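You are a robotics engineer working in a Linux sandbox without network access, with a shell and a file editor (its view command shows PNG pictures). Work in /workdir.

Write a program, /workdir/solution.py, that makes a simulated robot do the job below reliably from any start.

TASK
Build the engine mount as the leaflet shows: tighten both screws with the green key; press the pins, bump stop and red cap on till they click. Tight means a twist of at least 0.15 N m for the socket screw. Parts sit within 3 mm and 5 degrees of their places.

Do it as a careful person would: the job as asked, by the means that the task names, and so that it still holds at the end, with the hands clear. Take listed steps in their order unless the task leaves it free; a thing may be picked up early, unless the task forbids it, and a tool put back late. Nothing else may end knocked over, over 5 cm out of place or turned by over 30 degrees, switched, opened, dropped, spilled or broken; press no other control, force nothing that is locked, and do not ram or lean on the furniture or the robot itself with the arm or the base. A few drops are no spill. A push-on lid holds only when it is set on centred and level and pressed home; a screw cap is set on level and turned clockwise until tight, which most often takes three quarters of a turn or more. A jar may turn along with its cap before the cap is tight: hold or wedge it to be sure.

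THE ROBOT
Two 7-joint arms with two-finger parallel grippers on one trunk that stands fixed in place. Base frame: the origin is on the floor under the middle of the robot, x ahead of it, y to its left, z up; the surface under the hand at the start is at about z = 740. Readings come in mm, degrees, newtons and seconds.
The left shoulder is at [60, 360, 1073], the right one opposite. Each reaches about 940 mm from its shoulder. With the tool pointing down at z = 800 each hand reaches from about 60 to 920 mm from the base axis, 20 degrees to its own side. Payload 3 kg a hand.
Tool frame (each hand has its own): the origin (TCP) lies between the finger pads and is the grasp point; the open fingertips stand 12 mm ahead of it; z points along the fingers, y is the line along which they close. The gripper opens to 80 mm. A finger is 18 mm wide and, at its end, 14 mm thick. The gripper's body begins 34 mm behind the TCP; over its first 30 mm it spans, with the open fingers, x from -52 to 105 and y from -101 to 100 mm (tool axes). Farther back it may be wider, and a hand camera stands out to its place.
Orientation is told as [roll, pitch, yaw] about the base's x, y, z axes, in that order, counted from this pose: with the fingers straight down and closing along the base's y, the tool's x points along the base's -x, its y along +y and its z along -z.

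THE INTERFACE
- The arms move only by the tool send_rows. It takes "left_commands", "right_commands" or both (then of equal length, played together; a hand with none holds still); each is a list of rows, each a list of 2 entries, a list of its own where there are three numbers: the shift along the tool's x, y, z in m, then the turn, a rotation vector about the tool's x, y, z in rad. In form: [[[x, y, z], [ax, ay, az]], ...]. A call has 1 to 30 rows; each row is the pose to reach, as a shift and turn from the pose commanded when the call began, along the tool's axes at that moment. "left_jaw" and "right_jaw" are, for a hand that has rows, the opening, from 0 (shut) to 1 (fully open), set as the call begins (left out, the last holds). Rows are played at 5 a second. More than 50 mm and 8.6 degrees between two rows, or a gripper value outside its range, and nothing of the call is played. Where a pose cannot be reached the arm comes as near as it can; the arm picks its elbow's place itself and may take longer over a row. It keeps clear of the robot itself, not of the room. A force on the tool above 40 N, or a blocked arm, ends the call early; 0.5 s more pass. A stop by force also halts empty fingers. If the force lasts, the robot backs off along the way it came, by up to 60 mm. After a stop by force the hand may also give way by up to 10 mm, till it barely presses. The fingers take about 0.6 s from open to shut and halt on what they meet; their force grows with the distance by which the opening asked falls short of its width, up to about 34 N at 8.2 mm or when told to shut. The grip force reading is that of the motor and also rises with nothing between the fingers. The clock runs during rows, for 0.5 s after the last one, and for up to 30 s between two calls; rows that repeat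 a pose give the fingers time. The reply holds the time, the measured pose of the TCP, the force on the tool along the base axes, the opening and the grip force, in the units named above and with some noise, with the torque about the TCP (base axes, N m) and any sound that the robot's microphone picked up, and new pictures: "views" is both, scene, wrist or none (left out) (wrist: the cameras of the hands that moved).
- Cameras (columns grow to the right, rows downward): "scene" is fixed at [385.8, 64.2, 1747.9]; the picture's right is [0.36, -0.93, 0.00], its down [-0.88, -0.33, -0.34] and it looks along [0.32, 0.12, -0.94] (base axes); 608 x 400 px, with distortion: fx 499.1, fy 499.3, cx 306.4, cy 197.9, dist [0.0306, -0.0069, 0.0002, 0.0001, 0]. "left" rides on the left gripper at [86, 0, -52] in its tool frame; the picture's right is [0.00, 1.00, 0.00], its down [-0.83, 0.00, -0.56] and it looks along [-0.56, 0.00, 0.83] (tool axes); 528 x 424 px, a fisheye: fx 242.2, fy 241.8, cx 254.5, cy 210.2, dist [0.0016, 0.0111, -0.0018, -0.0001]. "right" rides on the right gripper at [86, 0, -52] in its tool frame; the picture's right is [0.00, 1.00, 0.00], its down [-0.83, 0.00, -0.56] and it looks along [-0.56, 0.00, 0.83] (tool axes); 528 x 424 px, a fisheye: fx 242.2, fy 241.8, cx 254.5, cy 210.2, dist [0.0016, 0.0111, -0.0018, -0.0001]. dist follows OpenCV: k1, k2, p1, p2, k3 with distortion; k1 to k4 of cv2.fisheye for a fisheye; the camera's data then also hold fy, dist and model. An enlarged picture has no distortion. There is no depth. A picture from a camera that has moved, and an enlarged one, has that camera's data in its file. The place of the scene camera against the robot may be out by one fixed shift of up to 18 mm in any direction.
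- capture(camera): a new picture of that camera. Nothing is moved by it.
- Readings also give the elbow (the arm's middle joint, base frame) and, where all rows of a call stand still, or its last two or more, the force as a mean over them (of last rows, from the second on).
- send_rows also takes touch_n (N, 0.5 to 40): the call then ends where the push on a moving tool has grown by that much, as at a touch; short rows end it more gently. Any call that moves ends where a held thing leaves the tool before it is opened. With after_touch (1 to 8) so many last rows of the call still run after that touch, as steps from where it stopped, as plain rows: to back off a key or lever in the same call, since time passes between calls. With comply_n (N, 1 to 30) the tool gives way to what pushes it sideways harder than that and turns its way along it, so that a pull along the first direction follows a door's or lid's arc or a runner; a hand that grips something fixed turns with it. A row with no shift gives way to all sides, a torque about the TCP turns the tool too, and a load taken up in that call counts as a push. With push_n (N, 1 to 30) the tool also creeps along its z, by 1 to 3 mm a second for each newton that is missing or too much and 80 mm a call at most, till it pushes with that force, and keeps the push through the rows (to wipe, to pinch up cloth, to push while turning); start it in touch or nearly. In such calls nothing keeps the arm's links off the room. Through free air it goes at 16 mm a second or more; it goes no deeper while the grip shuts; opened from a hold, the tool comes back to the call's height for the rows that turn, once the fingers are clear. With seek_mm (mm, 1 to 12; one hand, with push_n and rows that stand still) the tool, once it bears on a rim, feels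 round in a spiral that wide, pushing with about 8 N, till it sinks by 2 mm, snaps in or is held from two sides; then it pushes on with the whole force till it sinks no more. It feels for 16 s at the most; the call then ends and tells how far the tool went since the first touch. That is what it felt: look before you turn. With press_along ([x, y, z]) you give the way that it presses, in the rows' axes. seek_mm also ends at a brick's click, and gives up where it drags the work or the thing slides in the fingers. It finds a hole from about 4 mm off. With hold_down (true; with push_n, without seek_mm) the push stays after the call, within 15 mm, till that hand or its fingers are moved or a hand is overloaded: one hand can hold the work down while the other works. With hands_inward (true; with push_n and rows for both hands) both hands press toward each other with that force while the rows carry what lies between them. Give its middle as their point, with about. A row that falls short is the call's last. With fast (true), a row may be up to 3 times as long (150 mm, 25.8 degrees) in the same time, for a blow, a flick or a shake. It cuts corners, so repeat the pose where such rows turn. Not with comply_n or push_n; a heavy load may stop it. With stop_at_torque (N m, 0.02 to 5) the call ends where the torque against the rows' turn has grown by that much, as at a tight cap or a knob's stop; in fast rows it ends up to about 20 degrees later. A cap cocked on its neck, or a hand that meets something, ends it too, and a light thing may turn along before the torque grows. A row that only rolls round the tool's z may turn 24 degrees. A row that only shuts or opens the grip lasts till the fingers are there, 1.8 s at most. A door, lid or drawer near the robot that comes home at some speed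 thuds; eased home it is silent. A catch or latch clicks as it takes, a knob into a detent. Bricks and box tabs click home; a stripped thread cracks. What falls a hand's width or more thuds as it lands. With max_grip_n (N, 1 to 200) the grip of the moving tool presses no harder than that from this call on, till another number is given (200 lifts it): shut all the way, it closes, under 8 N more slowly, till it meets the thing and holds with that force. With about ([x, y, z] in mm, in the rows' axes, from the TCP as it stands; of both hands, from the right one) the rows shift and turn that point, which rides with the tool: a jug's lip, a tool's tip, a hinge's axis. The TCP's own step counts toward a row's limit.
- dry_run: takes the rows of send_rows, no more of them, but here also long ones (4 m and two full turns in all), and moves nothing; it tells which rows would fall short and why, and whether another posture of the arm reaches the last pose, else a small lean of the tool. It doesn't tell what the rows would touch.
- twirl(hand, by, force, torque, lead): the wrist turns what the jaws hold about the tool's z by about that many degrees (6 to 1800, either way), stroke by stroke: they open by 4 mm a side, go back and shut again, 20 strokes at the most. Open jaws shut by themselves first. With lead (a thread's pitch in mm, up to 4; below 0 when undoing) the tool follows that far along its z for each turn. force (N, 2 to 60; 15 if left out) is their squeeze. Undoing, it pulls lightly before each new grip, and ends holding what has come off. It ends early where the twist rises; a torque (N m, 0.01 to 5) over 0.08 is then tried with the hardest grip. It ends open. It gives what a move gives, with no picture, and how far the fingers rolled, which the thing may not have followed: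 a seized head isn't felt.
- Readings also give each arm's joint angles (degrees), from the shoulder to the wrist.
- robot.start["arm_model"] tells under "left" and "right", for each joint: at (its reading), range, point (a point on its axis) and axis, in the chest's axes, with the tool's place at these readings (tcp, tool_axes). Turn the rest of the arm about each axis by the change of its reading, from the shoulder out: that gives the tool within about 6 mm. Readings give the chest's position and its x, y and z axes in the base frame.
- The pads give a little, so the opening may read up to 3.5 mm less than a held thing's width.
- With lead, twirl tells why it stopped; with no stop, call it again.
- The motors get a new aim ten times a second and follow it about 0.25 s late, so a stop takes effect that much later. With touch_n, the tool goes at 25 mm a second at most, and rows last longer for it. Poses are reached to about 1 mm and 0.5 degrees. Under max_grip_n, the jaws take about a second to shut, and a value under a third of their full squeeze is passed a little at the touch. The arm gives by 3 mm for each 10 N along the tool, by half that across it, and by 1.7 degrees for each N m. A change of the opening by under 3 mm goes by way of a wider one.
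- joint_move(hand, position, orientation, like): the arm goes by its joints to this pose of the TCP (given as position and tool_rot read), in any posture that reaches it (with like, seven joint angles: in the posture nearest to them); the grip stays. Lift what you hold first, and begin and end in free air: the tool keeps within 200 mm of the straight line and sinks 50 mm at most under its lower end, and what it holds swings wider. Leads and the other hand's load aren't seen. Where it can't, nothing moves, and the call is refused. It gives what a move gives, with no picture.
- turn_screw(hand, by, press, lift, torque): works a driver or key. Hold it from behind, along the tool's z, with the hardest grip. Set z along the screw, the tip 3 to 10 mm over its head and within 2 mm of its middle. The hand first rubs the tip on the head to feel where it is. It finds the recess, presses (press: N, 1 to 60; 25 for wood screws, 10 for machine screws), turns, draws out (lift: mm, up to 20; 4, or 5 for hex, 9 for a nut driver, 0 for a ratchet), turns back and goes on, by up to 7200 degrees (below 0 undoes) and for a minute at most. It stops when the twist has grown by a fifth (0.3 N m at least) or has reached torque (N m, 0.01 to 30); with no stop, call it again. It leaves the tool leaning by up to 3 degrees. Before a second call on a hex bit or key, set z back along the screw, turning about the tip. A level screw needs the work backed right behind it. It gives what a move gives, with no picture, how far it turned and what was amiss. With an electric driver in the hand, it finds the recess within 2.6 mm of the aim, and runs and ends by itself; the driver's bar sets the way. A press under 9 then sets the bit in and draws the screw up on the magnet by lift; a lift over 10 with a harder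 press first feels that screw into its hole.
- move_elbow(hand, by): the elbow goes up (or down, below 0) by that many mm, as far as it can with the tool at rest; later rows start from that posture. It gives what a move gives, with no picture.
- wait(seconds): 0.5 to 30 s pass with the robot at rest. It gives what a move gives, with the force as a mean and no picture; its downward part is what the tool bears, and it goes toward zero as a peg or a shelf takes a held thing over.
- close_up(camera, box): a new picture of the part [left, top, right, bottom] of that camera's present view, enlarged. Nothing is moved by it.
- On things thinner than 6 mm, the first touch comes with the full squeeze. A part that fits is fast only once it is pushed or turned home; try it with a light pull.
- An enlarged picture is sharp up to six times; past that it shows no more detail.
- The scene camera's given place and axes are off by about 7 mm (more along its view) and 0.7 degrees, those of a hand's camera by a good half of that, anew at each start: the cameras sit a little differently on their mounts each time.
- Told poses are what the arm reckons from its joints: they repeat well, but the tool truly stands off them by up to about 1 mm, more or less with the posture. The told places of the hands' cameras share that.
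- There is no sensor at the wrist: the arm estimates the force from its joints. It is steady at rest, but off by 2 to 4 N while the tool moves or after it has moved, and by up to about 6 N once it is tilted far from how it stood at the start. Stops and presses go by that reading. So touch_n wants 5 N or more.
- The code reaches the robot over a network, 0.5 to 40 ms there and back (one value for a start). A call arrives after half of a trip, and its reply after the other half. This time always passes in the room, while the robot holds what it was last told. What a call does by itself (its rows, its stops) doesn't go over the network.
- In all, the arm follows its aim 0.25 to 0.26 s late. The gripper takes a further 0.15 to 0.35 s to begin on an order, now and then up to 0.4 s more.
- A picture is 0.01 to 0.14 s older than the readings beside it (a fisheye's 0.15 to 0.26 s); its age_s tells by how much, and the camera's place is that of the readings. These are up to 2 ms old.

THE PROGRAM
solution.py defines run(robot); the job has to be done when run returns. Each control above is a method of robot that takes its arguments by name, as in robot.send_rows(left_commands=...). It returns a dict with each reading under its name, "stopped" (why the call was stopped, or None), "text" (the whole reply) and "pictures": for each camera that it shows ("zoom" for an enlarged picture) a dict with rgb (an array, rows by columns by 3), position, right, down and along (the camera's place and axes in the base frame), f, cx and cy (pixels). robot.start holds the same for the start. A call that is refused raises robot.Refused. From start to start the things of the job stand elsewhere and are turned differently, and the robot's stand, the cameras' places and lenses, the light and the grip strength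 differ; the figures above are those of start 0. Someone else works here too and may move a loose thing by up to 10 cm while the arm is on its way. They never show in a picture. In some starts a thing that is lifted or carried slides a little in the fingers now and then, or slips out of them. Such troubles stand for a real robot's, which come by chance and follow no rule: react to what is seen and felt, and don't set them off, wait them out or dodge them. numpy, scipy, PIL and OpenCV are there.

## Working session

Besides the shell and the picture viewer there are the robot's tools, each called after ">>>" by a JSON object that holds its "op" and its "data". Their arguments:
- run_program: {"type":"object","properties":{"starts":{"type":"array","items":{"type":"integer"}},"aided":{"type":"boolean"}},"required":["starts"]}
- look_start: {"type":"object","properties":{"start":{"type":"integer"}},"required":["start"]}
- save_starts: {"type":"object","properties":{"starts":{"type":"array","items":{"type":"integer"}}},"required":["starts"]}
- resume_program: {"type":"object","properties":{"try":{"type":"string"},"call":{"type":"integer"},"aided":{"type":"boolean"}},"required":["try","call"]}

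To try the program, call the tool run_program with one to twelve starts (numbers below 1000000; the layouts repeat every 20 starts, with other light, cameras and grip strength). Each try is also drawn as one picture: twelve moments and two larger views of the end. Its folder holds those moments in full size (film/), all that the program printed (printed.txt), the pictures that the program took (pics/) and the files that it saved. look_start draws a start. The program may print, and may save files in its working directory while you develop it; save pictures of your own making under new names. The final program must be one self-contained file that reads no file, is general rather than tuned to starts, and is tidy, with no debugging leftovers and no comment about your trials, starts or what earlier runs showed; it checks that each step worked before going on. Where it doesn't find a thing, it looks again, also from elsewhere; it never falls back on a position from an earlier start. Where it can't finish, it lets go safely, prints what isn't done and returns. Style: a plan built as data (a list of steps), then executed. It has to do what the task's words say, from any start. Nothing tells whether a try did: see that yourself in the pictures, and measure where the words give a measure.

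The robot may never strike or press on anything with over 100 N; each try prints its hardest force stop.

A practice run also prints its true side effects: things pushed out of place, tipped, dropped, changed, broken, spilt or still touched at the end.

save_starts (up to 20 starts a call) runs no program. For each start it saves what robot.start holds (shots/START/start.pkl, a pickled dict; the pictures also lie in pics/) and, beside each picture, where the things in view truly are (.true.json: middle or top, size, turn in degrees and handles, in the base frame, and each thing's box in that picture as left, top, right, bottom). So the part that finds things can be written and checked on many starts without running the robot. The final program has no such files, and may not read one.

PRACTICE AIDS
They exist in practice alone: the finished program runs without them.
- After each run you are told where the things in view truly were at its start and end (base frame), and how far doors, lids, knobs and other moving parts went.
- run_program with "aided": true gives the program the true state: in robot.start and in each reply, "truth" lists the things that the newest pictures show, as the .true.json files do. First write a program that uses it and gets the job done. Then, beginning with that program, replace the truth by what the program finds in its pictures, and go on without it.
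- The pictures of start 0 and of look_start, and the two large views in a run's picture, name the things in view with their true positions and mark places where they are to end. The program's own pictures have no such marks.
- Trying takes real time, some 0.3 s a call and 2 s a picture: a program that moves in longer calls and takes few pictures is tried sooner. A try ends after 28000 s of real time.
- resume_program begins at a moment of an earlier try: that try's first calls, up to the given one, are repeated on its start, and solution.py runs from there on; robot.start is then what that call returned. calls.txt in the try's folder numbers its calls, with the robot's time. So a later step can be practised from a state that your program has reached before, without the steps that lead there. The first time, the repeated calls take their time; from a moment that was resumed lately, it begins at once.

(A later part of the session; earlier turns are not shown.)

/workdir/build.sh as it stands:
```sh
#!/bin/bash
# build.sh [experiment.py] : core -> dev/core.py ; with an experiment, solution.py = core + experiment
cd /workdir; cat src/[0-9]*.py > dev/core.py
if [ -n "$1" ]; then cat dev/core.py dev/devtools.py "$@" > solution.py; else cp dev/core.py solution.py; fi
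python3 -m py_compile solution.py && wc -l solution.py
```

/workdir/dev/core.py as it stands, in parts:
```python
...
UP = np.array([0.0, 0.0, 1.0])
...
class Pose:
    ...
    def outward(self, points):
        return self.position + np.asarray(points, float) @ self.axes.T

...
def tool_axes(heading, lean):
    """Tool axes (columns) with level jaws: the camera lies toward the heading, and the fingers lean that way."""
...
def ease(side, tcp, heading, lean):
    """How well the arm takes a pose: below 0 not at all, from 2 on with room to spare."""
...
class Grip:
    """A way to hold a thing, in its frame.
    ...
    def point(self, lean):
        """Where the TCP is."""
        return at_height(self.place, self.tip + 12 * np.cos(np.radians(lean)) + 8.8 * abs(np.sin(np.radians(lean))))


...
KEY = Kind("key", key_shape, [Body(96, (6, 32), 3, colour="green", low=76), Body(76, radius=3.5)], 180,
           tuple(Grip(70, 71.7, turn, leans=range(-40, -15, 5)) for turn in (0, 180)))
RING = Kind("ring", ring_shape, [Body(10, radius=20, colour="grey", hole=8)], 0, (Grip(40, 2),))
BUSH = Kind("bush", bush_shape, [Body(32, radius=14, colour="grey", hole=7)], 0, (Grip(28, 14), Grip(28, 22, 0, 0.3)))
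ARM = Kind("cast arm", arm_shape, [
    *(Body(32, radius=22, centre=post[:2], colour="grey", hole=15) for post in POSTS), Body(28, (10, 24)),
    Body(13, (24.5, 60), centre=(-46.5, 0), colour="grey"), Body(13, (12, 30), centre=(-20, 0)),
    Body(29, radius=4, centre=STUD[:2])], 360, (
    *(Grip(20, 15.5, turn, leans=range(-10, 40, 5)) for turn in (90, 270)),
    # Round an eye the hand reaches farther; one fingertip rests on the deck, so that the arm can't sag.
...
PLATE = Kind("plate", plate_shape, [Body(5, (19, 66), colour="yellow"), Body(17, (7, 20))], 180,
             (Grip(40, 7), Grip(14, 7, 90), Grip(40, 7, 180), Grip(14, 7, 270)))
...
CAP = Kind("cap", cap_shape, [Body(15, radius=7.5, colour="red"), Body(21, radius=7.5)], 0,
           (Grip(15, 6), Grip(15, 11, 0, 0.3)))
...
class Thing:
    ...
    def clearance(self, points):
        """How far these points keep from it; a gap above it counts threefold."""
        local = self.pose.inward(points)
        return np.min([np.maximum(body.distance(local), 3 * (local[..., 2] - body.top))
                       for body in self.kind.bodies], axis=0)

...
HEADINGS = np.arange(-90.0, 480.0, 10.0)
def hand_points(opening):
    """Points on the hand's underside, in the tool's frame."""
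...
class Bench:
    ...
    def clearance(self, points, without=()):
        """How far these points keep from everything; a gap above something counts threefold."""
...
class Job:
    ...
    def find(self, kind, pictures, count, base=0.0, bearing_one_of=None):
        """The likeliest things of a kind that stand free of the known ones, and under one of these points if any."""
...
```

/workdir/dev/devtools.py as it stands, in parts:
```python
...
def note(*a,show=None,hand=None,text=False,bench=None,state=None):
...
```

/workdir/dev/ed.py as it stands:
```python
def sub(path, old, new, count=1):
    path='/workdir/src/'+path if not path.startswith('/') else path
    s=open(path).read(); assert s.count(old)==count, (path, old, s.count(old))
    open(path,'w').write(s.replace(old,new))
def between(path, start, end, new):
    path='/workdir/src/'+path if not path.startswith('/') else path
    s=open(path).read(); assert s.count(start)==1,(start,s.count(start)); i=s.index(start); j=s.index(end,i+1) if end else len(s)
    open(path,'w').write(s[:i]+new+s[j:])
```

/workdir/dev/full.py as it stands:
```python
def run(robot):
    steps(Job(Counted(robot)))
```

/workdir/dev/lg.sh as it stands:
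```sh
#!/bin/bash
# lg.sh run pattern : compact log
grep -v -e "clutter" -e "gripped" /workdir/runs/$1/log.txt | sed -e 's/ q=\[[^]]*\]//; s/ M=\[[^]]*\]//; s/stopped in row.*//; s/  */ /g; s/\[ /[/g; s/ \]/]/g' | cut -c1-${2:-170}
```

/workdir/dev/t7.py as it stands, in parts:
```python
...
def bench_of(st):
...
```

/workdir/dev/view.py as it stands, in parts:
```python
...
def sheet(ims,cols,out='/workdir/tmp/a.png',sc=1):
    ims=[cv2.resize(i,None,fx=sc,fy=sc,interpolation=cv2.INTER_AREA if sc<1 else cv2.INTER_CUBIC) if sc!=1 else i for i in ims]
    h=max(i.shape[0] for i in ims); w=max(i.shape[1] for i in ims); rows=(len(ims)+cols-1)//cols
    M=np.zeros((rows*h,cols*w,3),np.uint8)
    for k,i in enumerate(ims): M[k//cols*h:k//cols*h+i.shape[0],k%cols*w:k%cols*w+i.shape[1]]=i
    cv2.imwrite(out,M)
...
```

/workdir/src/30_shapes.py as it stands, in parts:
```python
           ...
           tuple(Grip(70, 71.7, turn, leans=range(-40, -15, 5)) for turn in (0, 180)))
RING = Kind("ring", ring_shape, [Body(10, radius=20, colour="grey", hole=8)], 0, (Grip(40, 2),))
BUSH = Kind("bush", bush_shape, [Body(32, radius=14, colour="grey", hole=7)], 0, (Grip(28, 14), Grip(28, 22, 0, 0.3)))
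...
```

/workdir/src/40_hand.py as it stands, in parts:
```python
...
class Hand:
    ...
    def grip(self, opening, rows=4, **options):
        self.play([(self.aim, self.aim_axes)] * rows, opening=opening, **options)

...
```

```bash
cd /workdir && cat > dev/t13.py <<'E'
from t7 import *
ims=[]
for st in map(int,sys.argv[1:]):
    b,F=bench_of(st); print(st,F.position[:2],[(t.kind.name,t.pose.position[:2].round().tolist()) for t in b.things if t.kind in (RING,BUSH,CAP,ARM,PLATE)])
    im=cv2.imread(f'/workdir/shots/{st}/pics/000_scene.png'); ims.append(im[0:330,20:560])
sheet(ims,3,sc=1.1)
E
cd dev && python3 t13.py 4 17 18 19 5 1
```

```text
4 [ 818. -160.] [('ring', [599.0, 98.0]), ('ring', [740.0, 37.0]), ('ring', [714.0, 116.0]), ('ring', [862.0, -19.0]), ('bush', [863.0, 43.0]), ('bush', [646.0, 170.0]), ('cast arm', [596.0, -98.0]), ('plate', [624.0, -410.0]), ('cap', [736.0, -26.0])]
17 [ 818. -110.] [('ring', [926.0, 260.0]), ('ring', [625.0, 220.0]), ('ring', [828.0, 158.0]), ('ring', [807.0, 66.0]), ('bush', [611.0, 120.0]), ('bush', [729.0, 45.0]), ('cast arm', [684.0, -80.0]), ('plate', [615.0, -236.0]), ('cap', [840.0, -491.0])]
18 [818. -10.] [('ring', [680.0, 338.0]), ('ring', [782.0, 169.0]), ('ring', [784.0, 260.0]), ('ring', [629.0, 232.0]), ('bush', [814.0, 389.0]), ('bush', [880.0, 324.0]), ('cast arm', [683.0, 57.0]), ('plate', [832.0, -394.0]), ('cap', [706.0, -58.0])]
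19 [818.  40.] [('ring', [833.0, 259.0]), ('ring', [610.0, 201.0]), ('ring', [695.0, 354.0]), ('ring', [741.0, 285.0]), ('bush', [876.0, 432.0]), ('bush', [704.0, 214.0]), ('cast arm', [674.0, 94.0]), ('plate', [589.0, -225.0]), ('cap', [671.0, -65.0])]
5 [ 818. -110.] [('ring', [720.0, 194.0]), ('ring', [645.0, 180.0]), ('ring', [731.0, 81.0]), ('ring', [810.0, 145.0]), ('bush', [809.0, 71.0]), ('bush', [665.0, 123.0]), ('cast arm', [645.0, -72.0]), ('plate', [616.0, -266.0]), ('cap', [900.0, -329.0])]
1 [ 818. -160.] [('ring', [762.0, 39.0]), ('ring', [743.0, 121.0]), ('ring', [658.0, 0.0]), ('ring', [587.0, 9.0]), ('bush', [746.0, -99.0]), ('bush', [906.0, -114.0]), ('cast arm', [684.0, -130.0]), ('plate', [615.0, -341.0]), ('cap', [751.0, -480.0])]
```

View /workdir/tmp/a.png

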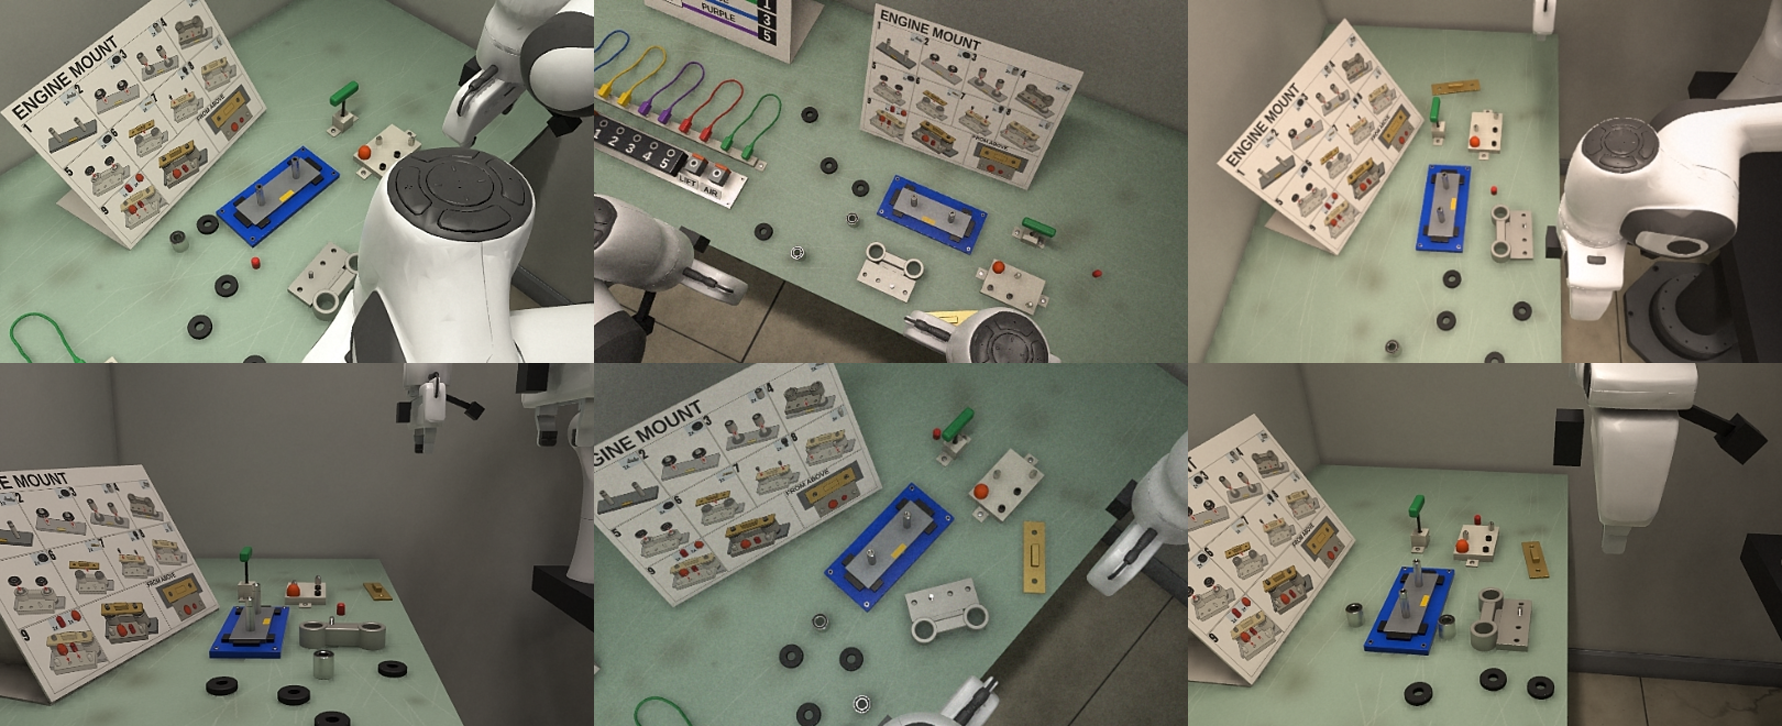

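```bash
cd /workdir && cat > dev/t13.py <<'E'
from t7 import *
def table(b,t,side,grip,leans,H):
    for lean in leans:
        tcp=t.pose.outward(grip.point(lean)); e=ease(side,tcp,H,lean+0*H); e2=ease(side,tcp+110*UP,H,lean+0*H)
        room=b.clearance(hand_points(grip.width+8)@tool_axes(H,lean).transpose(0,2,1)+tcp,[t]).min(1)
        print(side[0],lean,' '.join(f'{h:.0f}:{min(a,c):.1f}/{r:.0f}' for h,a,c,r in zip(H,e,e2,room) if min(a,c)>-.3))
b,F=bench_of(4); b.things=[t for t in b.things if t.kind is not BUSH]; t=[t for t in b.things if t.kind is RING and t.pose.position[0]>850][0]
for side in ('right','left'): table(b,t,side,RING.grips[0],(25,35,45,55),HEADINGS)
b,F=bench_of(5); t=[t for t in b.things if t.kind is CAP][0]; print('cap')
table(b,t,'right',CAP.grips[1],(-30,-20,15,25,35,45,55),HEADINGS[::2])
b.things=[x for x in b.things if x.kind is not KEY]; print('no key')
table(b,t,'right',CAP.grips[1],(15,25,35,45),HEADINGS[::2])
E
cd dev && python3 t13.py
```

```text
r 25 
r 35 360:-0.1/-8 370:0.4/-8 380:0.7/-5 390:0.6/0 400:0.2/0
r 45 50:0.2/-12 350:-0.1/-12 360:0.4/-11 370:0.7/-6 380:0.1/-11 390:0.4/-11 400:0.6/-15 410:0.2/-12
r 55 30:-0.3/-24 40:0.0/-31 50:0.2/-33 60:-0.1/-33 350:0.1/-11 360:0.2/-11 370:-0.1/-11 390:-0.3/-24 400:0.0/-31 410:0.2/-33 420:-0.1/-33
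l 25 
l 35 
l 45 
l 55 
cap
r -30 130:0.1/-9 150:2.3/-9 170:1.7/-9 190:1.6/-9 210:2.6/-9 230:0.6/-9
r -20 150:0.4/-9 170:1.4/-9 190:1.4/-9 210:0.7/-9
r 15 350:-0.1/-9 370:-0.1/-9
r 25 50:-0.0/-8 330:1.5/-8 350:2.5/-9 370:1.1/-9 390:0.9/-9
r 35 50:1.1/-9 310:0.5/-9 330:2.5/-9 350:1.1/-9 370:0.9/-9 390:0.9/-9
r 45 30:1.6/-9 50:1.7/-8 310:1.0/-8 330:2.2/-9 350:0.4/-9 370:0.1/-9 390:0.9/-9
r 55 10:0.0/-9 30:1.7/-9 50:1.8/-9 310:1.2/-9 330:1.9/-9 350:0.4/-9 370:0.0/-9 390:0.9/-9
no key
r 15 350:-0.1/13 370:-0.1/13
r 25 50:-0.0/-1 330:1.5/4 350:2.5/12 370:1.1/13 390:0.9/5
r 35 50:1.1/-1 310:0.5/-1 330:2.5/3 350:1.1/8 370:0.9/7 390:0.9/3
r 45 30:1.6/1 50:1.7/-5 310:1.0/-5 330:2.2/1 350:0.4/1 370:0.1/1 390:0.9/1
```

```bash
cd /workdir && cat > dev/t13.py <<'E'
from t7 import *
def table(b,t,side,grip,leans,H):
    for lean in leans:
        tcp=t.pose.outward(grip.point(lean)); e=ease(side,tcp,H,lean+0*H); e2=ease(side,tcp+110*UP,H,lean+0*H)
        room=b.clearance(hand_points(grip.width+8)@tool_axes(H,lean).transpose(0,2,1)+tcp,[t]).min(1)
        print(side[0],lean,' '.join(f'{h:.0f}:{min(a,c):.1f}/{r:.1f}' for h,a,c,r in zip(H,e,e2,room) if min(a,c)>-.3))
b,F=bench_of(4); b.things=[t for t in b.things if t.kind is not BUSH]; t=[t for t in b.things if t.kind is RING and t.pose.position[0]>850][0]
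for tip in (2,4.5):
    table(b,t,'right',Grip(40,tip),(30,33,35,38,40),np.arange(375,416,5.))
E
cd dev && python3 t13.py
```

```text
r 30 375:-0.2/-5.2 380:-0.1/-3.2 385:-0.1/-1.4 390:-0.2/1.1
r 33 375:0.3/-4.8 380:0.4/-3.9 385:0.4/-1.0 390:0.3/1.4 395:0.2/3.2 400:-0.0/5.0
r 35 375:0.6/-4.6 380:0.7/-5.0 385:0.7/-1.3 390:0.6/0.2 395:0.4/0.2 400:0.2/0.2 405:-0.1/0.2
r 38 375:0.9/-4.8 380:1.0/-3.2 385:1.0/-3.8 390:0.9/-7.7 395:0.7/-10.3 400:0.5/-10.3 405:0.2/-10.3 410:-0.1/-10.3
r 40 375:1.0/-5.8 380:0.8/-2.7 385:0.8/-5.1 390:0.9/-7.7 395:0.8/-11.6 400:0.6/-15.1 405:0.3/-13.2 410:0.1/-12.4 415:-0.3/-12.0
r 30 375:-0.1/-2.1 380:-0.1/0.3 385:-0.1/0.9 390:-0.1/1.1 395:-0.3/2.9
r 33 375:0.4/-1.8 380:0.5/0.1 385:0.5/0.1 390:0.4/1.4 395:0.2/3.2 400:0.0/5.0 405:-0.2/7.0
r 35 375:0.6/-3.1 380:0.7/-4.0 385:0.8/-1.3 390:0.7/1.7 395:0.5/3.4 400:0.3/5.2 405:0.0/7.2 410:-0.3/0.9
r 38 375:0.9/-4.8 380:1.1/-3.2 385:1.1/-3.8 390:0.9/-2.8 395:0.8/-2.8 400:0.6/-2.8 405:0.3/-2.8 410:-0.0/-2.8
r 40 375:1.0/-5.8 380:0.8/-1.8 385:0.8/-5.1 390:0.9/-7.7 395:0.9/-9.9 400:0.7/-9.9 405:0.4/-9.9 410:0.1/-9.9 415:-0.2/-9.9
```

```bash
cd /workdir && sed -i 's/colour="grey", hole=8)\], 0, (Grip(40, 2),))/colour="grey", hole=8)], 0, (Grip(40, 2), Grip(40, 4.5, 0, 0.3)))/' src/30_shapes.py && grep -n '^RING' src/30_shapes.py && ./build.sh dev/full.py && cd dev && python3 t12.py 4 | cut -c1-300
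```

```text
179:RING = Kind("ring", ring_shape, [Body(10, radius=20, colour="grey", hole=8)], 0, (Grip(40, 2), Grip(40, 4.5, 0, 0.3)))
1750 solution.py
4 29s MOVE bush[863.  43.]->[ 686. -210.] 1.13 | MOVE ring[862. -19.]->[ 710. -186.] 0.01 | cast arm rc277t20/1.00>rc90t20/0.99 w20 | key rc180t-25/0.96[array([126. , 261. ,   2.4]), array([117. , 252. ,   2.1])]
```

>>> {"op": "run_program", "data": {"starts": [6,14,0,4], "aided": true}}

```text
start 6: the program ran to its end; ended at 300 s after 191 calls; force stops 0; side effects: none; picture: runs/029_start6/film.png
truly, at the start (base frame, mm): rubber ring middle [738.0, 28.0, 745.0], turned 162.0 degrees; rubber ring middle [839.0, 149.0, 745.0], turned 172.0 degrees; rubber ring middle [805.0, 314.0, 745.0], turned -115.0 degrees; rubber ring middle [640.0, 378.0, 745.0], turned -10.0 degrees; mount bush middle [731.0, -80.0, 756.0], turned 144.0 degrees; mount bush middle [750.0, 145.0, 756.0], turned -154.0 degrees; cast mount arm middle [638.0, 136.0, 756.0], turned 79.0 degrees; ribbed top plate middle [620.0, -223.0, 748.0], turned 176.0 degrees; socket screw middle [714.0, -191.0, 754.0], turned -90.0 degrees; socket screw middle [714.0, -235.0, 754.0], turned -90.0 degrees; locating pin middle [714.0, -279.0, 761.0], turned -90.0 degrees; locating pin middle [762.0, -235.0, 761.0], turned -90.0 degrees; orange bump stop middle [762.0, -191.0, 761.0], turned -90.0 degrees; red thread cap middle [860.0, -311.0, 750.0], turned 16.0 degrees; green t-handle key middle [858.0, -230.0, 792.0], turned -90.0 degrees; green plug middle [770.0, 433.0, 763.0], turned 90.0 degrees
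truly, at the end (base frame, mm): rubber ring middle [738.0, 28.0, 745.0], turned 162.0 degrees; rubber ring middle [839.0, 149.0, 745.0], turned 172.0 degrees; rubber ring middle [805.0, 314.0, 745.0], turned -115.0 degrees; rubber ring middle [640.0, 378.0, 745.0], turned -10.0 degrees; mount bush middle [731.0, -80.0, 756.0], turned 144.0 degrees; mount bush middle [750.0, 145.0, 756.0], turned -154.0 degrees; cast mount arm middle [638.0, 136.0, 756.0], turned 79.0 degrees; ribbed top plate middle [620.0, -223.0, 748.0], turned 176.0 degrees; socket screw middle [714.0, -191.0, 754.0], turned -90.0 degrees; socket screw middle [714.0, -235.0, 754.0], turned -90.0 degrees; locating pin middle [714.0, -279.0, 761.0], turned -90.0 degrees; locating pin middle [762.0, -235.0, 761.0], turned -90.0 degrees; orange bump stop middle [762.0, -191.0, 761.0], turned -90.0 degrees; red thread cap middle [860.0, -311.0, 750.0], turned 16.0 degrees; green plug middle [770.0, 487.0, 763.0], turned 90.0 degrees; green plug middle [770.0, 433.0, 763.0], turned 90.0 degrees
find the parts: the fixture's bolts don't show
find the parts: the fixture's bolts don't show
find the parts: the fixture's bolts don't show
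find the parts: the fixture's bolts don't show
find the parts: the fixture's bolts don't show
FAILED 0 find the parts

start 14: the program ran to its end; ended at 2066 s after 1078 calls; force stops 0; side effects: none; picture: runs/029_start14/film.png
truly, at the start (base frame, mm): rubber ring middle [735.0, 195.0, 745.0], turned -62.0 degrees; rubber ring middle [913.0, 201.0, 745.0], turned 57.0 degrees; rubber ring middle [733.0, 123.0, 745.0], turned 6.0 degrees; rubber ring middle [825.0, 153.0, 745.0], turned 177.0 degrees; mount bush middle [732.0, 5.0, 756.0], turned 83.0 degrees; mount bush middle [672.0, 55.0, 756.0], turned 10.0 degrees; cast mount arm middle [706.0, -97.0, 756.0], turned 162.0 degrees; ribbed top plate middle [721.0, -453.0, 748.0], turned -145.0 degrees; socket screw middle [764.0, -241.0, 754.0], turned -90.0 degrees; socket screw middle [764.0, -285.0, 754.0], turned -90.0 degrees; locating pin middle [764.0, -329.0, 761.0], turned -90.0 degrees; locating pin middle [812.0, -285.0, 761.0], turned -90.0 degrees; orange bump stop middle [812.0, -241.0, 761.0], turned -90.0 degrees; red thread cap middle [718.0, -224.0, 750.0], turned 162.0 degrees; green plug middle [820.0, 383.0, 763.0], turned 90.0 degrees; green plug middle [820.0, 437.0, 763.0], turned 90.0 degrees
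truly, at the end (base frame, mm): rubber ring middle [868.0, -105.0, 765.0], turned -43.0 degrees; rubber ring middle [868.0, -105.0, 807.0], turned 7.0 degrees; rubber ring middle [869.0, -15.0, 765.0], turned -75.0 degrees; rubber ring middle [869.0, -15.0, 807.0], turned 118.0 degrees; mount bush middle [868.0, -15.0, 786.0], turned -5.0 degrees; mount bush middle [868.0, -105.0, 786.0], turned -91.0 degrees; cast mount arm middle [843.0, -60.0, 786.0], turned -90.0 degrees; ribbed top plate middle [868.0, -59.0, 821.0], turned 90.0 degrees; socket screw middle [868.0, -105.0, 815.0], turned -94.0 degrees; socket screw middle [868.0, -15.0, 815.0], turned -45.0 degrees; locating pin middle [815.0, -108.0, 787.0], turned 70.0 degrees; locating pin middle [816.0, -12.0, 787.0], turned -28.0 degrees; orange bump stop middle [815.0, -44.0, 788.0], turned -90.0 degrees; red thread cap middle [815.0, -78.0, 793.0], turned 73.0 degrees

start 0: the program ran to its end; ended at 1542 s after 831 calls; force stops 0; side effects: em key is still touched; picture: runs/029_start0/film.png
truly, at the start (base frame, mm): rubber ring middle [714.0, 412.0, 745.0], turned 179.0 degrees; rubber ring middle [802.0, 332.0, 745.0], turned -106.0 degrees; rubber ring middle [705.0, 180.0, 745.0], turned 38.0 degrees; rubber ring middle [598.0, 114.0, 745.0], turned 134.0 degrees; mount bush middle [737.0, -17.0, 756.0], turned 106.0 degrees; mount bush middle [735.0, 247.0, 756.0], turned 118.0 degrees; cast mount arm middle [645.0, -9.0, 756.0], turned 98.0 degrees; ribbed top plate middle [628.0, -232.0, 748.0], turned 42.0 degrees; socket screw middle [714.0, -141.0, 754.0], turned -90.0 degrees; socket screw middle [714.0, -185.0, 754.0], turned -90.0 degrees; locating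 pin middle [714.0, -229.0, 761.0], turned -90.0 degrees; locating pin middle [762.0, -185.0, 761.0], turned -90.0 degrees; orange bump stop middle [762.0, -141.0, 761.0], turned -90.0 degrees; red thread cap middle [803.0, -155.0, 750.0], turned 82.0 degrees; green t-handle key middle [858.0, -180.0, 792.0], turned -90.0 degrees
truly, at the end (base frame, mm): rubber ring middle [817.0, -5.0, 807.0], turned 80.0 degrees; rubber ring middle [818.0, 85.0, 807.0], turned -155.0 degrees; rubber ring middle [818.0, 85.0, 765.0], turned -23.0 degrees; rubber ring middle [817.0, -5.0, 765.0], turned -156.0 degrees; mount bush middle [818.0, 85.0, 786.0], turned 105.0 degrees; mount bush middle [817.0, -5.0, 786.0], turned 38.0 degrees; cast mount arm middle [793.0, 40.0, 786.0], turned -90.0 degrees; ribbed top plate middle [818.0, 41.0, 821.0], turned 90.0 degrees; socket screw middle [818.0, 85.0, 815.0], turned 139.0 degrees; socket screw middle [818.0, -5.0, 822.0], turned -93.0 degrees; locating pin middle [714.0, -229.0, 761.0], turned -90.0 degrees; locating pin middle [762.0, -185.0, 761.0], turned -90.0 degrees; orange bump stop middle [762.0, -141.0, 761.0], turned -90.0 degrees; red thread cap middle [803.0, -155.0, 750.0], turned 82.0 degrees; green t-handle key middle [860.0, -179.0, 792.0], turned -91.0 degrees; engine mount leaflet middle [1054.0, -57.0, 873.0], turned -110.0 degrees
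fit the lower ring 2: the ring is no longer where it was
tighten screw 1: the screw jams before it is seated
tighten screw 1: the screw's head doesn't show
tighten screw 1: the screw's head doesn't show
tighten screw 1: the screw's head doesn't show
tighten screw 1: the key was stopped on its way down
FAILED 12 tighten screw 1

start 4: the program ran to its end; ended at 1124 s after 584 calls; force stops 0; side effects: em key on the floor; picture: runs/029_start4/film.png
truly, at the start (base frame, mm): rubber ring middle [599.0, 98.0, 745.0], turned -104.0 degrees; rubber ring middle [740.0, 37.0, 745.0], turned -41.0 degrees; rubber ring middle [714.0, 116.0, 745.0], turned 124.0 degrees; rubber ring middle [862.0, -19.0, 745.0], turned -73.0 degrees; mount bush middle [863.0, 43.0, 756.0], turned -100.0 degrees; mount bush middle [646.0, 170.0, 756.0], turned -119.0 degrees; cast mount arm middle [620.0, -95.0, 756.0], turned 97.0 degrees; ribbed top plate middle [624.0, -410.0, 748.0], turned -83.0 degrees; socket screw middle [714.0, -341.0, 754.0], turned -90.0 degrees; socket screw middle [714.0, -385.0, 754.0], turned -90.0 degrees; locating pin middle [714.0, -429.0, 761.0], turned -90.0 degrees; locating pin middle [762.0, -385.0, 761.0], turned -90.0 degrees; orange bump stop middle [762.0, -341.0, 761.0], turned -90.0 degrees; red thread cap middle [736.0, -26.0, 750.0], turned -39.0 degrees; green t-handle key middle [858.0, -380.0, 792.0], turned -90.0 degrees; mount foot middle [818.0, -160.0, 782.0], turned -90.0 degrees
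truly, at the end (base frame, mm): rubber ring middle [818.0, -195.0, 812.0], turned 53.0 degrees; rubber ring middle [838.0, -105.0, 774.0], turned -84.0 degrees; rubber ring middle [824.0, -195.0, 770.0], turned 47.0 degrees; rubber ring middle [832.0, -107.0, 816.0], turned 158.0 degrees; mount bush middle [821.0, -195.0, 791.0], turned 120.0 degrees; mount bush middle [835.0, -106.0, 795.0], turned -135.0 degrees; cast mount arm middle [804.0, -146.0, 790.0], turned -99.0 degrees; ribbed top plate middle [823.0, -152.0, 827.0], turned -99.0 degrees; socket screw middle [831.0, -107.0, 824.0], turned -145.0 degrees; socket screw middle [817.0, -196.0, 826.0], turned 1.0 degrees; locating pin middle [714.0, -429.0, 761.0], turned -90.0 degrees; locating pin middle [762.0, -385.0, 761.0], turned -90.0 degrees; orange bump stop middle [762.0, -341.0, 761.0], turned -90.0 degrees; red thread cap middle [736.0, -26.0, 750.0], turned -39.0 degrees; red plug middle [770.0, 447.0, 763.0], turned 90.0 degrees; red plug middle [770.0, 393.0, 763.0], turned 90.0 degrees
fit the lower ring 1: the ring is no longer where it was
tighten screw 1: the screw jams before it is seated
tighten screw 1: the key slipped out of the fingers
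tighten screw 1: the key is no longer where it was
tighten screw 1: the key is no longer where it was
tighten screw 1: the key is no longer where it was
FAILED 12 tighten screw 1
```

```bash
cd /workdir
grep -h "== STEP" runs/029_start14/log.txt | cut -c1-90 | awk 'NR%3==1'; head -5 runs/029_start6/log.txt | cut -c1-200; echo; dev/lg.sh 029_start4 200 | sed -n '/STEP 10/,$p' | cut -c1-200 | head -90
```

```text
[0] == STEP 0 find the parts t 0.00 cpu 0 23:40:49
[129] == STEP 3 fit the bush 1 t 285.30 cpu 31 23:45:01
[183] == STEP 6 fit the cast arm t 403.90 cpu 34 23:46:49
[282] == STEP 9 fit the plate t 590.20 cpu 39 23:49:19
[366] == STEP 12 tighten screw 1 t 726.00 cpu 42 23:51:12
[974] == STEP 15 press on the pin 1 t 1894.20 cpu 76 00:19:52
[1050] == STEP 18 press on the cap t 2020.00 cpu 79 00:21:30
[0] == STEP 0 find the parts t 0.00 cpu 0 23:40:48
[38] TROUBLE the fixture's bolts don't show
[76] TROUBLE the fixture's bolts don't show
[114] TROUBLE the fixture's bolts don't show
[152] TROUBLE the fixture's bolts don't show

[359] == STEP 10 fit the screw 1 t 688.60 cpu 77 23:50:45
[359] choose screw 1.12 1.12 <r c70 t40 w13 tip1.8 turn0 0.88> <r c90 t40 w13 tip1.8 turn0 0.94>
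[363] sight [817.8 -114.84 817.] [0.01 0.22 0.] 0.90 #54
[363] inner [-0.12 0.2 0.] 0.64 #55
[367] pick screw <r c70 t40 w13 tip1.8 turn0 0.88> [714.3 -340.46 756.] [0.17 0.2 0.] 0.92 #56
[372] reference #57 TRUE [-1.37 0.8 -0.1] tilt 1 vs 0
[378] in hand [-3. -0.11 -5.75] [-0. 13.8 -0.] 0.82 #58 TRUE [-1.09 0.77 0.1] tilt 1 vs 0
[378] firm [-0.34 0.17 -0.] [-0. -0. -0.] 0.63
[380] lowered False [0.4 -0.61 0.11] | p=[817.9 -115.1 843.] F=[0.4 3. 0.2] w=11.8 
[382] lowered True [0.1 -0.11 4.51] | p=[817.6 -114.6 840.4] F=[0.3 3.5 -0.4] w=11.5 
[384] pull [0. 0.1 0.1] [0.1 -0.11 -0.49] | p=[818.3 -114.7 840.3] F=[-1.1 2.2 -10.4] w=11.5 
[386] let go | p=[818.5 -114.8 839.9] F=[-1.1 3.1 -0.4] w=26.9 
[387] == STEP 11 fit the screw 2 t 726.30 cpu 78 23:51:15
[387] choose screw 1.25 <r c180 t20 w13 tip1.8 turn0 0.88> <r c320 t20 w13 tip1.8 turn0 0.98>
[391] sight [818.41 -205.25 817.] [0.62 -0.19 0.] 0.90 #59
[391] inner [0.16 -0.28 0.] 0.65 #60
[395] pick screw <r c180 t20 w13 tip1.8 turn0 0.88> [713.58 -384.81 756.] [-0.5 -0.27 0.] 0.71 #61
[400] reference #62 TRUE [-0.42 -0.26 0.] tilt 0 vs 0
[406] in hand [-1.53 -0.06 -0.89] [-0. 1.48 0.] 0.76 #63 TRUE [-0.56 0.16 0.4] tilt 0 vs 0
[406] firm [-0.78 0.01 0.] [0. 0. -0.] 0.56
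[408] lowered False [1.09 0.16 0.7] | p=[819.7 -205.3 843.1] F=[-2. 1.4 2.] w=11.5 
[410] lowered True [0.29 0.06 4.3] | p=[818.9 -205.4 839.7] F=[-1.2 1.8 1.7] w=11.5 
[412] pull [-0.5 -0.2 0.] [0.29 0.06 -0.7] | p=[818.1 -205.8 839.6] F=[-0.2 1.6 -9.] w=11.5 
[414] let go | p=[818.5 -206. 839.6] F=[0. 0.3 1.3] w=27.4 
[415] == STEP 12 tighten screw 1 t 778.30 cpu 80 23:51:52
[420] pick key <r c180 t-25 w70 tip71.7 turn180 0.95> [857.66 -379.8 744.] [0.42 0.46 -0.] 0.86 #64
[425] reference #65 TRUE [-0.34 -0.26 0.2] tilt 0 vs 0
[431] in hand [-0.57 0.15 0.08] [-0.18 0.84 0.76] 0.93 #66 TRUE [-0.57 -0.22 0.6] tilt 0 vs 0
[431] firm [-0.8 0.12 0.] [-0.15 0.63 0.71] 0.93
[433] socket [818.5 -114.91 824.] [0.82 -0.05 0.] 0.69 -11.54 #67
[436] lowered False [0.01 0.53 2.91] | p=[819. -114.2 912.8] F=[-2.6 3. 5.3] w=69.7 
[437] stroke 0 False [0.75 -1.09 -0.2] 826.01 126.00 [-0.24 -0.13 0.07]
[439] lowered False [0.26 0.57 2.] | p=[819. -114.6 912.6] F=[0.3 3. 4.9] w=69.7 
[440] stroke 1 False [0.68 -1.23 -0.3] 825.71 126.00 [-0.35 -0.08 0.15]
[442] lowered True [-0.45 0.69 2.] | p=[818.2 -114.3 912.3] F=[1.3 1.6 0.8] w=69.7 
[443] stroke 2 False [0.89 -1.2 -0.39] 825.31 126.00 [-0.5 -0.27 0.15]
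[445] lowered False [-0.09 0.92 1.99] | p=[818.6 -114.4 911.9] F=[-1.1 1.7 3.5] w=69.7 
[446] stroke 3 False [0.71 -1.54 -0.3] 825.01 126.00 [-0.35 -0.13 0.07]
[448] lowered True [0.03 1. 2.1] | p=[818.6 -113.8 911.7] F=[-0.7 2.8 -0.1] w=69.7 
[449] stroke 4 False [0.43 -1.49 -0.29] 824.81 126.00 [-0.38 -0.24 0.09]
[451] lowered True [-0.24 1.27 1.9] | p=[818.5 -113.9 911.3] F=[0.8 1.2 0.8] w=69.7 
[452] stroke 5 False [0.73 -1.6 -0.4] 824.31 126.00 [-0.45 -0.14 0.13]
[454] lowered False [-0.48 1.35 2.2] | p=[818.7 -113.8 911.1] F=[-2.2 3.2 3.6] w=69.7 
[455] stroke 6 False [0.42 -1.46 -0.4] 824.11 126.00 [-0.36 -0.09 0.03]
[457] lowered True [-0.37 1.22 1.9] | p=[818.5 -114. 910.6] F=[-1. 2.9 0.6] w=69.7 
[458] stroke 7 False [0.45 -1.5 0.] 824.01 126.00 [-0.51 0. 0.05]
[460] lowered True [-0.51 1.43 2.1] | p=[818.1 -113.7 910.7] F=[-0.8 0. -0.3] w=69.7 
[461] stroke 8 False [0.36 -1.02 -0.5] 823.61 126.00 [-0.39 0.04 -0.07]
[463] lowered False [-0.69 0.97 2.3] | p=[818.4 -114. 910.5] F=[-0.5 2.2 2.6] w=69.7 
[464] stroke 9 False [0.19 -1.06 -0.5] 823.41 126.00 [-0.28 0.03 0.03]
[466] lowered False [-0.55 0.87 1.9] | p=[818.9 -113.9 909.9] F=[-1.5 2.2 5.1] w=69.7 
[467] stroke 10 False [0.15 -1.03 -0.3] 823.01 126.00 [-0.27 -0.23 0.07]
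[469] lowered False [-0.41 0.79 2.] | p=[818.6 -114. 909.6] F=[-2.1 2.1 2.9] w=69.7 
[470] stroke 11 False [0.05 -1.2 0.] 823.01 126.00 [-0.38 -0.17 0.11]
[472] lowered True [-0.42 0.9 1.8] | p=[818.5 -113.7 909.4] F=[-0.6 3.3 -0.3] w=69.7 
[473] stroke 12 False [0.1 -1.02 -0.3] 822.51 126.00 [-0.41 -0.04 0.09]
[475] lowered False [-0.22 1.1 2.2] | p=[818.7 -113.5 909.3] F=[-1.5 1.6 4.8] w=69.7 
[476] stroke 13 False [0.21 -1.2 -0.7] 822.01 126.00 [-0.41 0.02 0.1]
[478] lowered False [-0.31 1.17 2.1] | p=[818.6 -113.9 908.7] F=[-1.5 1.8 2.4] w=69.7 
[479] stroke 14 False [0.11 -1.3 -0.2] 821.91 126.00 [-0.44 0.07 0.09]
[481] lowered True [-0.29 1.27 2.2] | p=[818.8 -113.7 908.7] F=[-1.2 2.2 1.4] w=69.7 
[482] stroke 15 True [0.41 1.06 -0.] 822.10 224.60 [-0.06 -0.16 0.1]
[483] tight 3.80 | p=[819.1 -113.5 908.7] F=[1.3 1.6 0.6] w=69.7 
[483] TROUBLE the screw jams before it is seated
[486] TROUBLE the key slipped out of the fingers
[499] SOUND heard thud, thud
[507] found cap 1 0.92[734.9 -26.11]
[513] tray bump stop 0.92[761.91 -340.83] 0.09[713.13 -341.63] 0.08[762.09 -428.35]
[513] tray pin 0.65[761.95 -384.76] 0.56[714.18 -428.55] 0.13[716.49 -383.12]
[518] pick key <r c180 t-25 w70 tip71.7 turn180 0.96> [855.65 -379.86 744.] [-2.01 -0.06 0.] 0.03 #69
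[518] TROUBLE the key is no longer where it was
[539] found cap 1 0.89[735.12 -26.28]
[545] tray bump stop 0.94[762.1 -340.66] 0.10[762.09 -428.12] 0.08[712.93 -428.07]
[545] tray pin 0.68[761.99 -384.56] 0.58[714.08 -428.37] 0.14[716.42 -382.79]
[550] pick key <r c180 t-25 w70 tip71.7 turn180 0.96> [855.75 -379.68 744.] [-1.91 0.12 0.] 0.05 #71
[550] TROUBLE the key is no longer where it was
[571] found cap 1 0.92[734.92 -26.27]
[577] tray bump stop 0.94[761.96 -340.8] 0.11[712.98 -428.1] 0.08[762.2 -428.43]
[577] tray pin 0.65[761.96 -384.7] 0.61[714.03 -428.55] 0.14[716.38 -382.92]
[582] pick key <r c180 t-25 w70 tip71.7 turn180 0.96> [852.88 -379.7 744.] [-4.78 0.1 0.] 0.02 #73
[582] TROUBLE the key is no longer where it was
[582] FAILED
[584] == END
```

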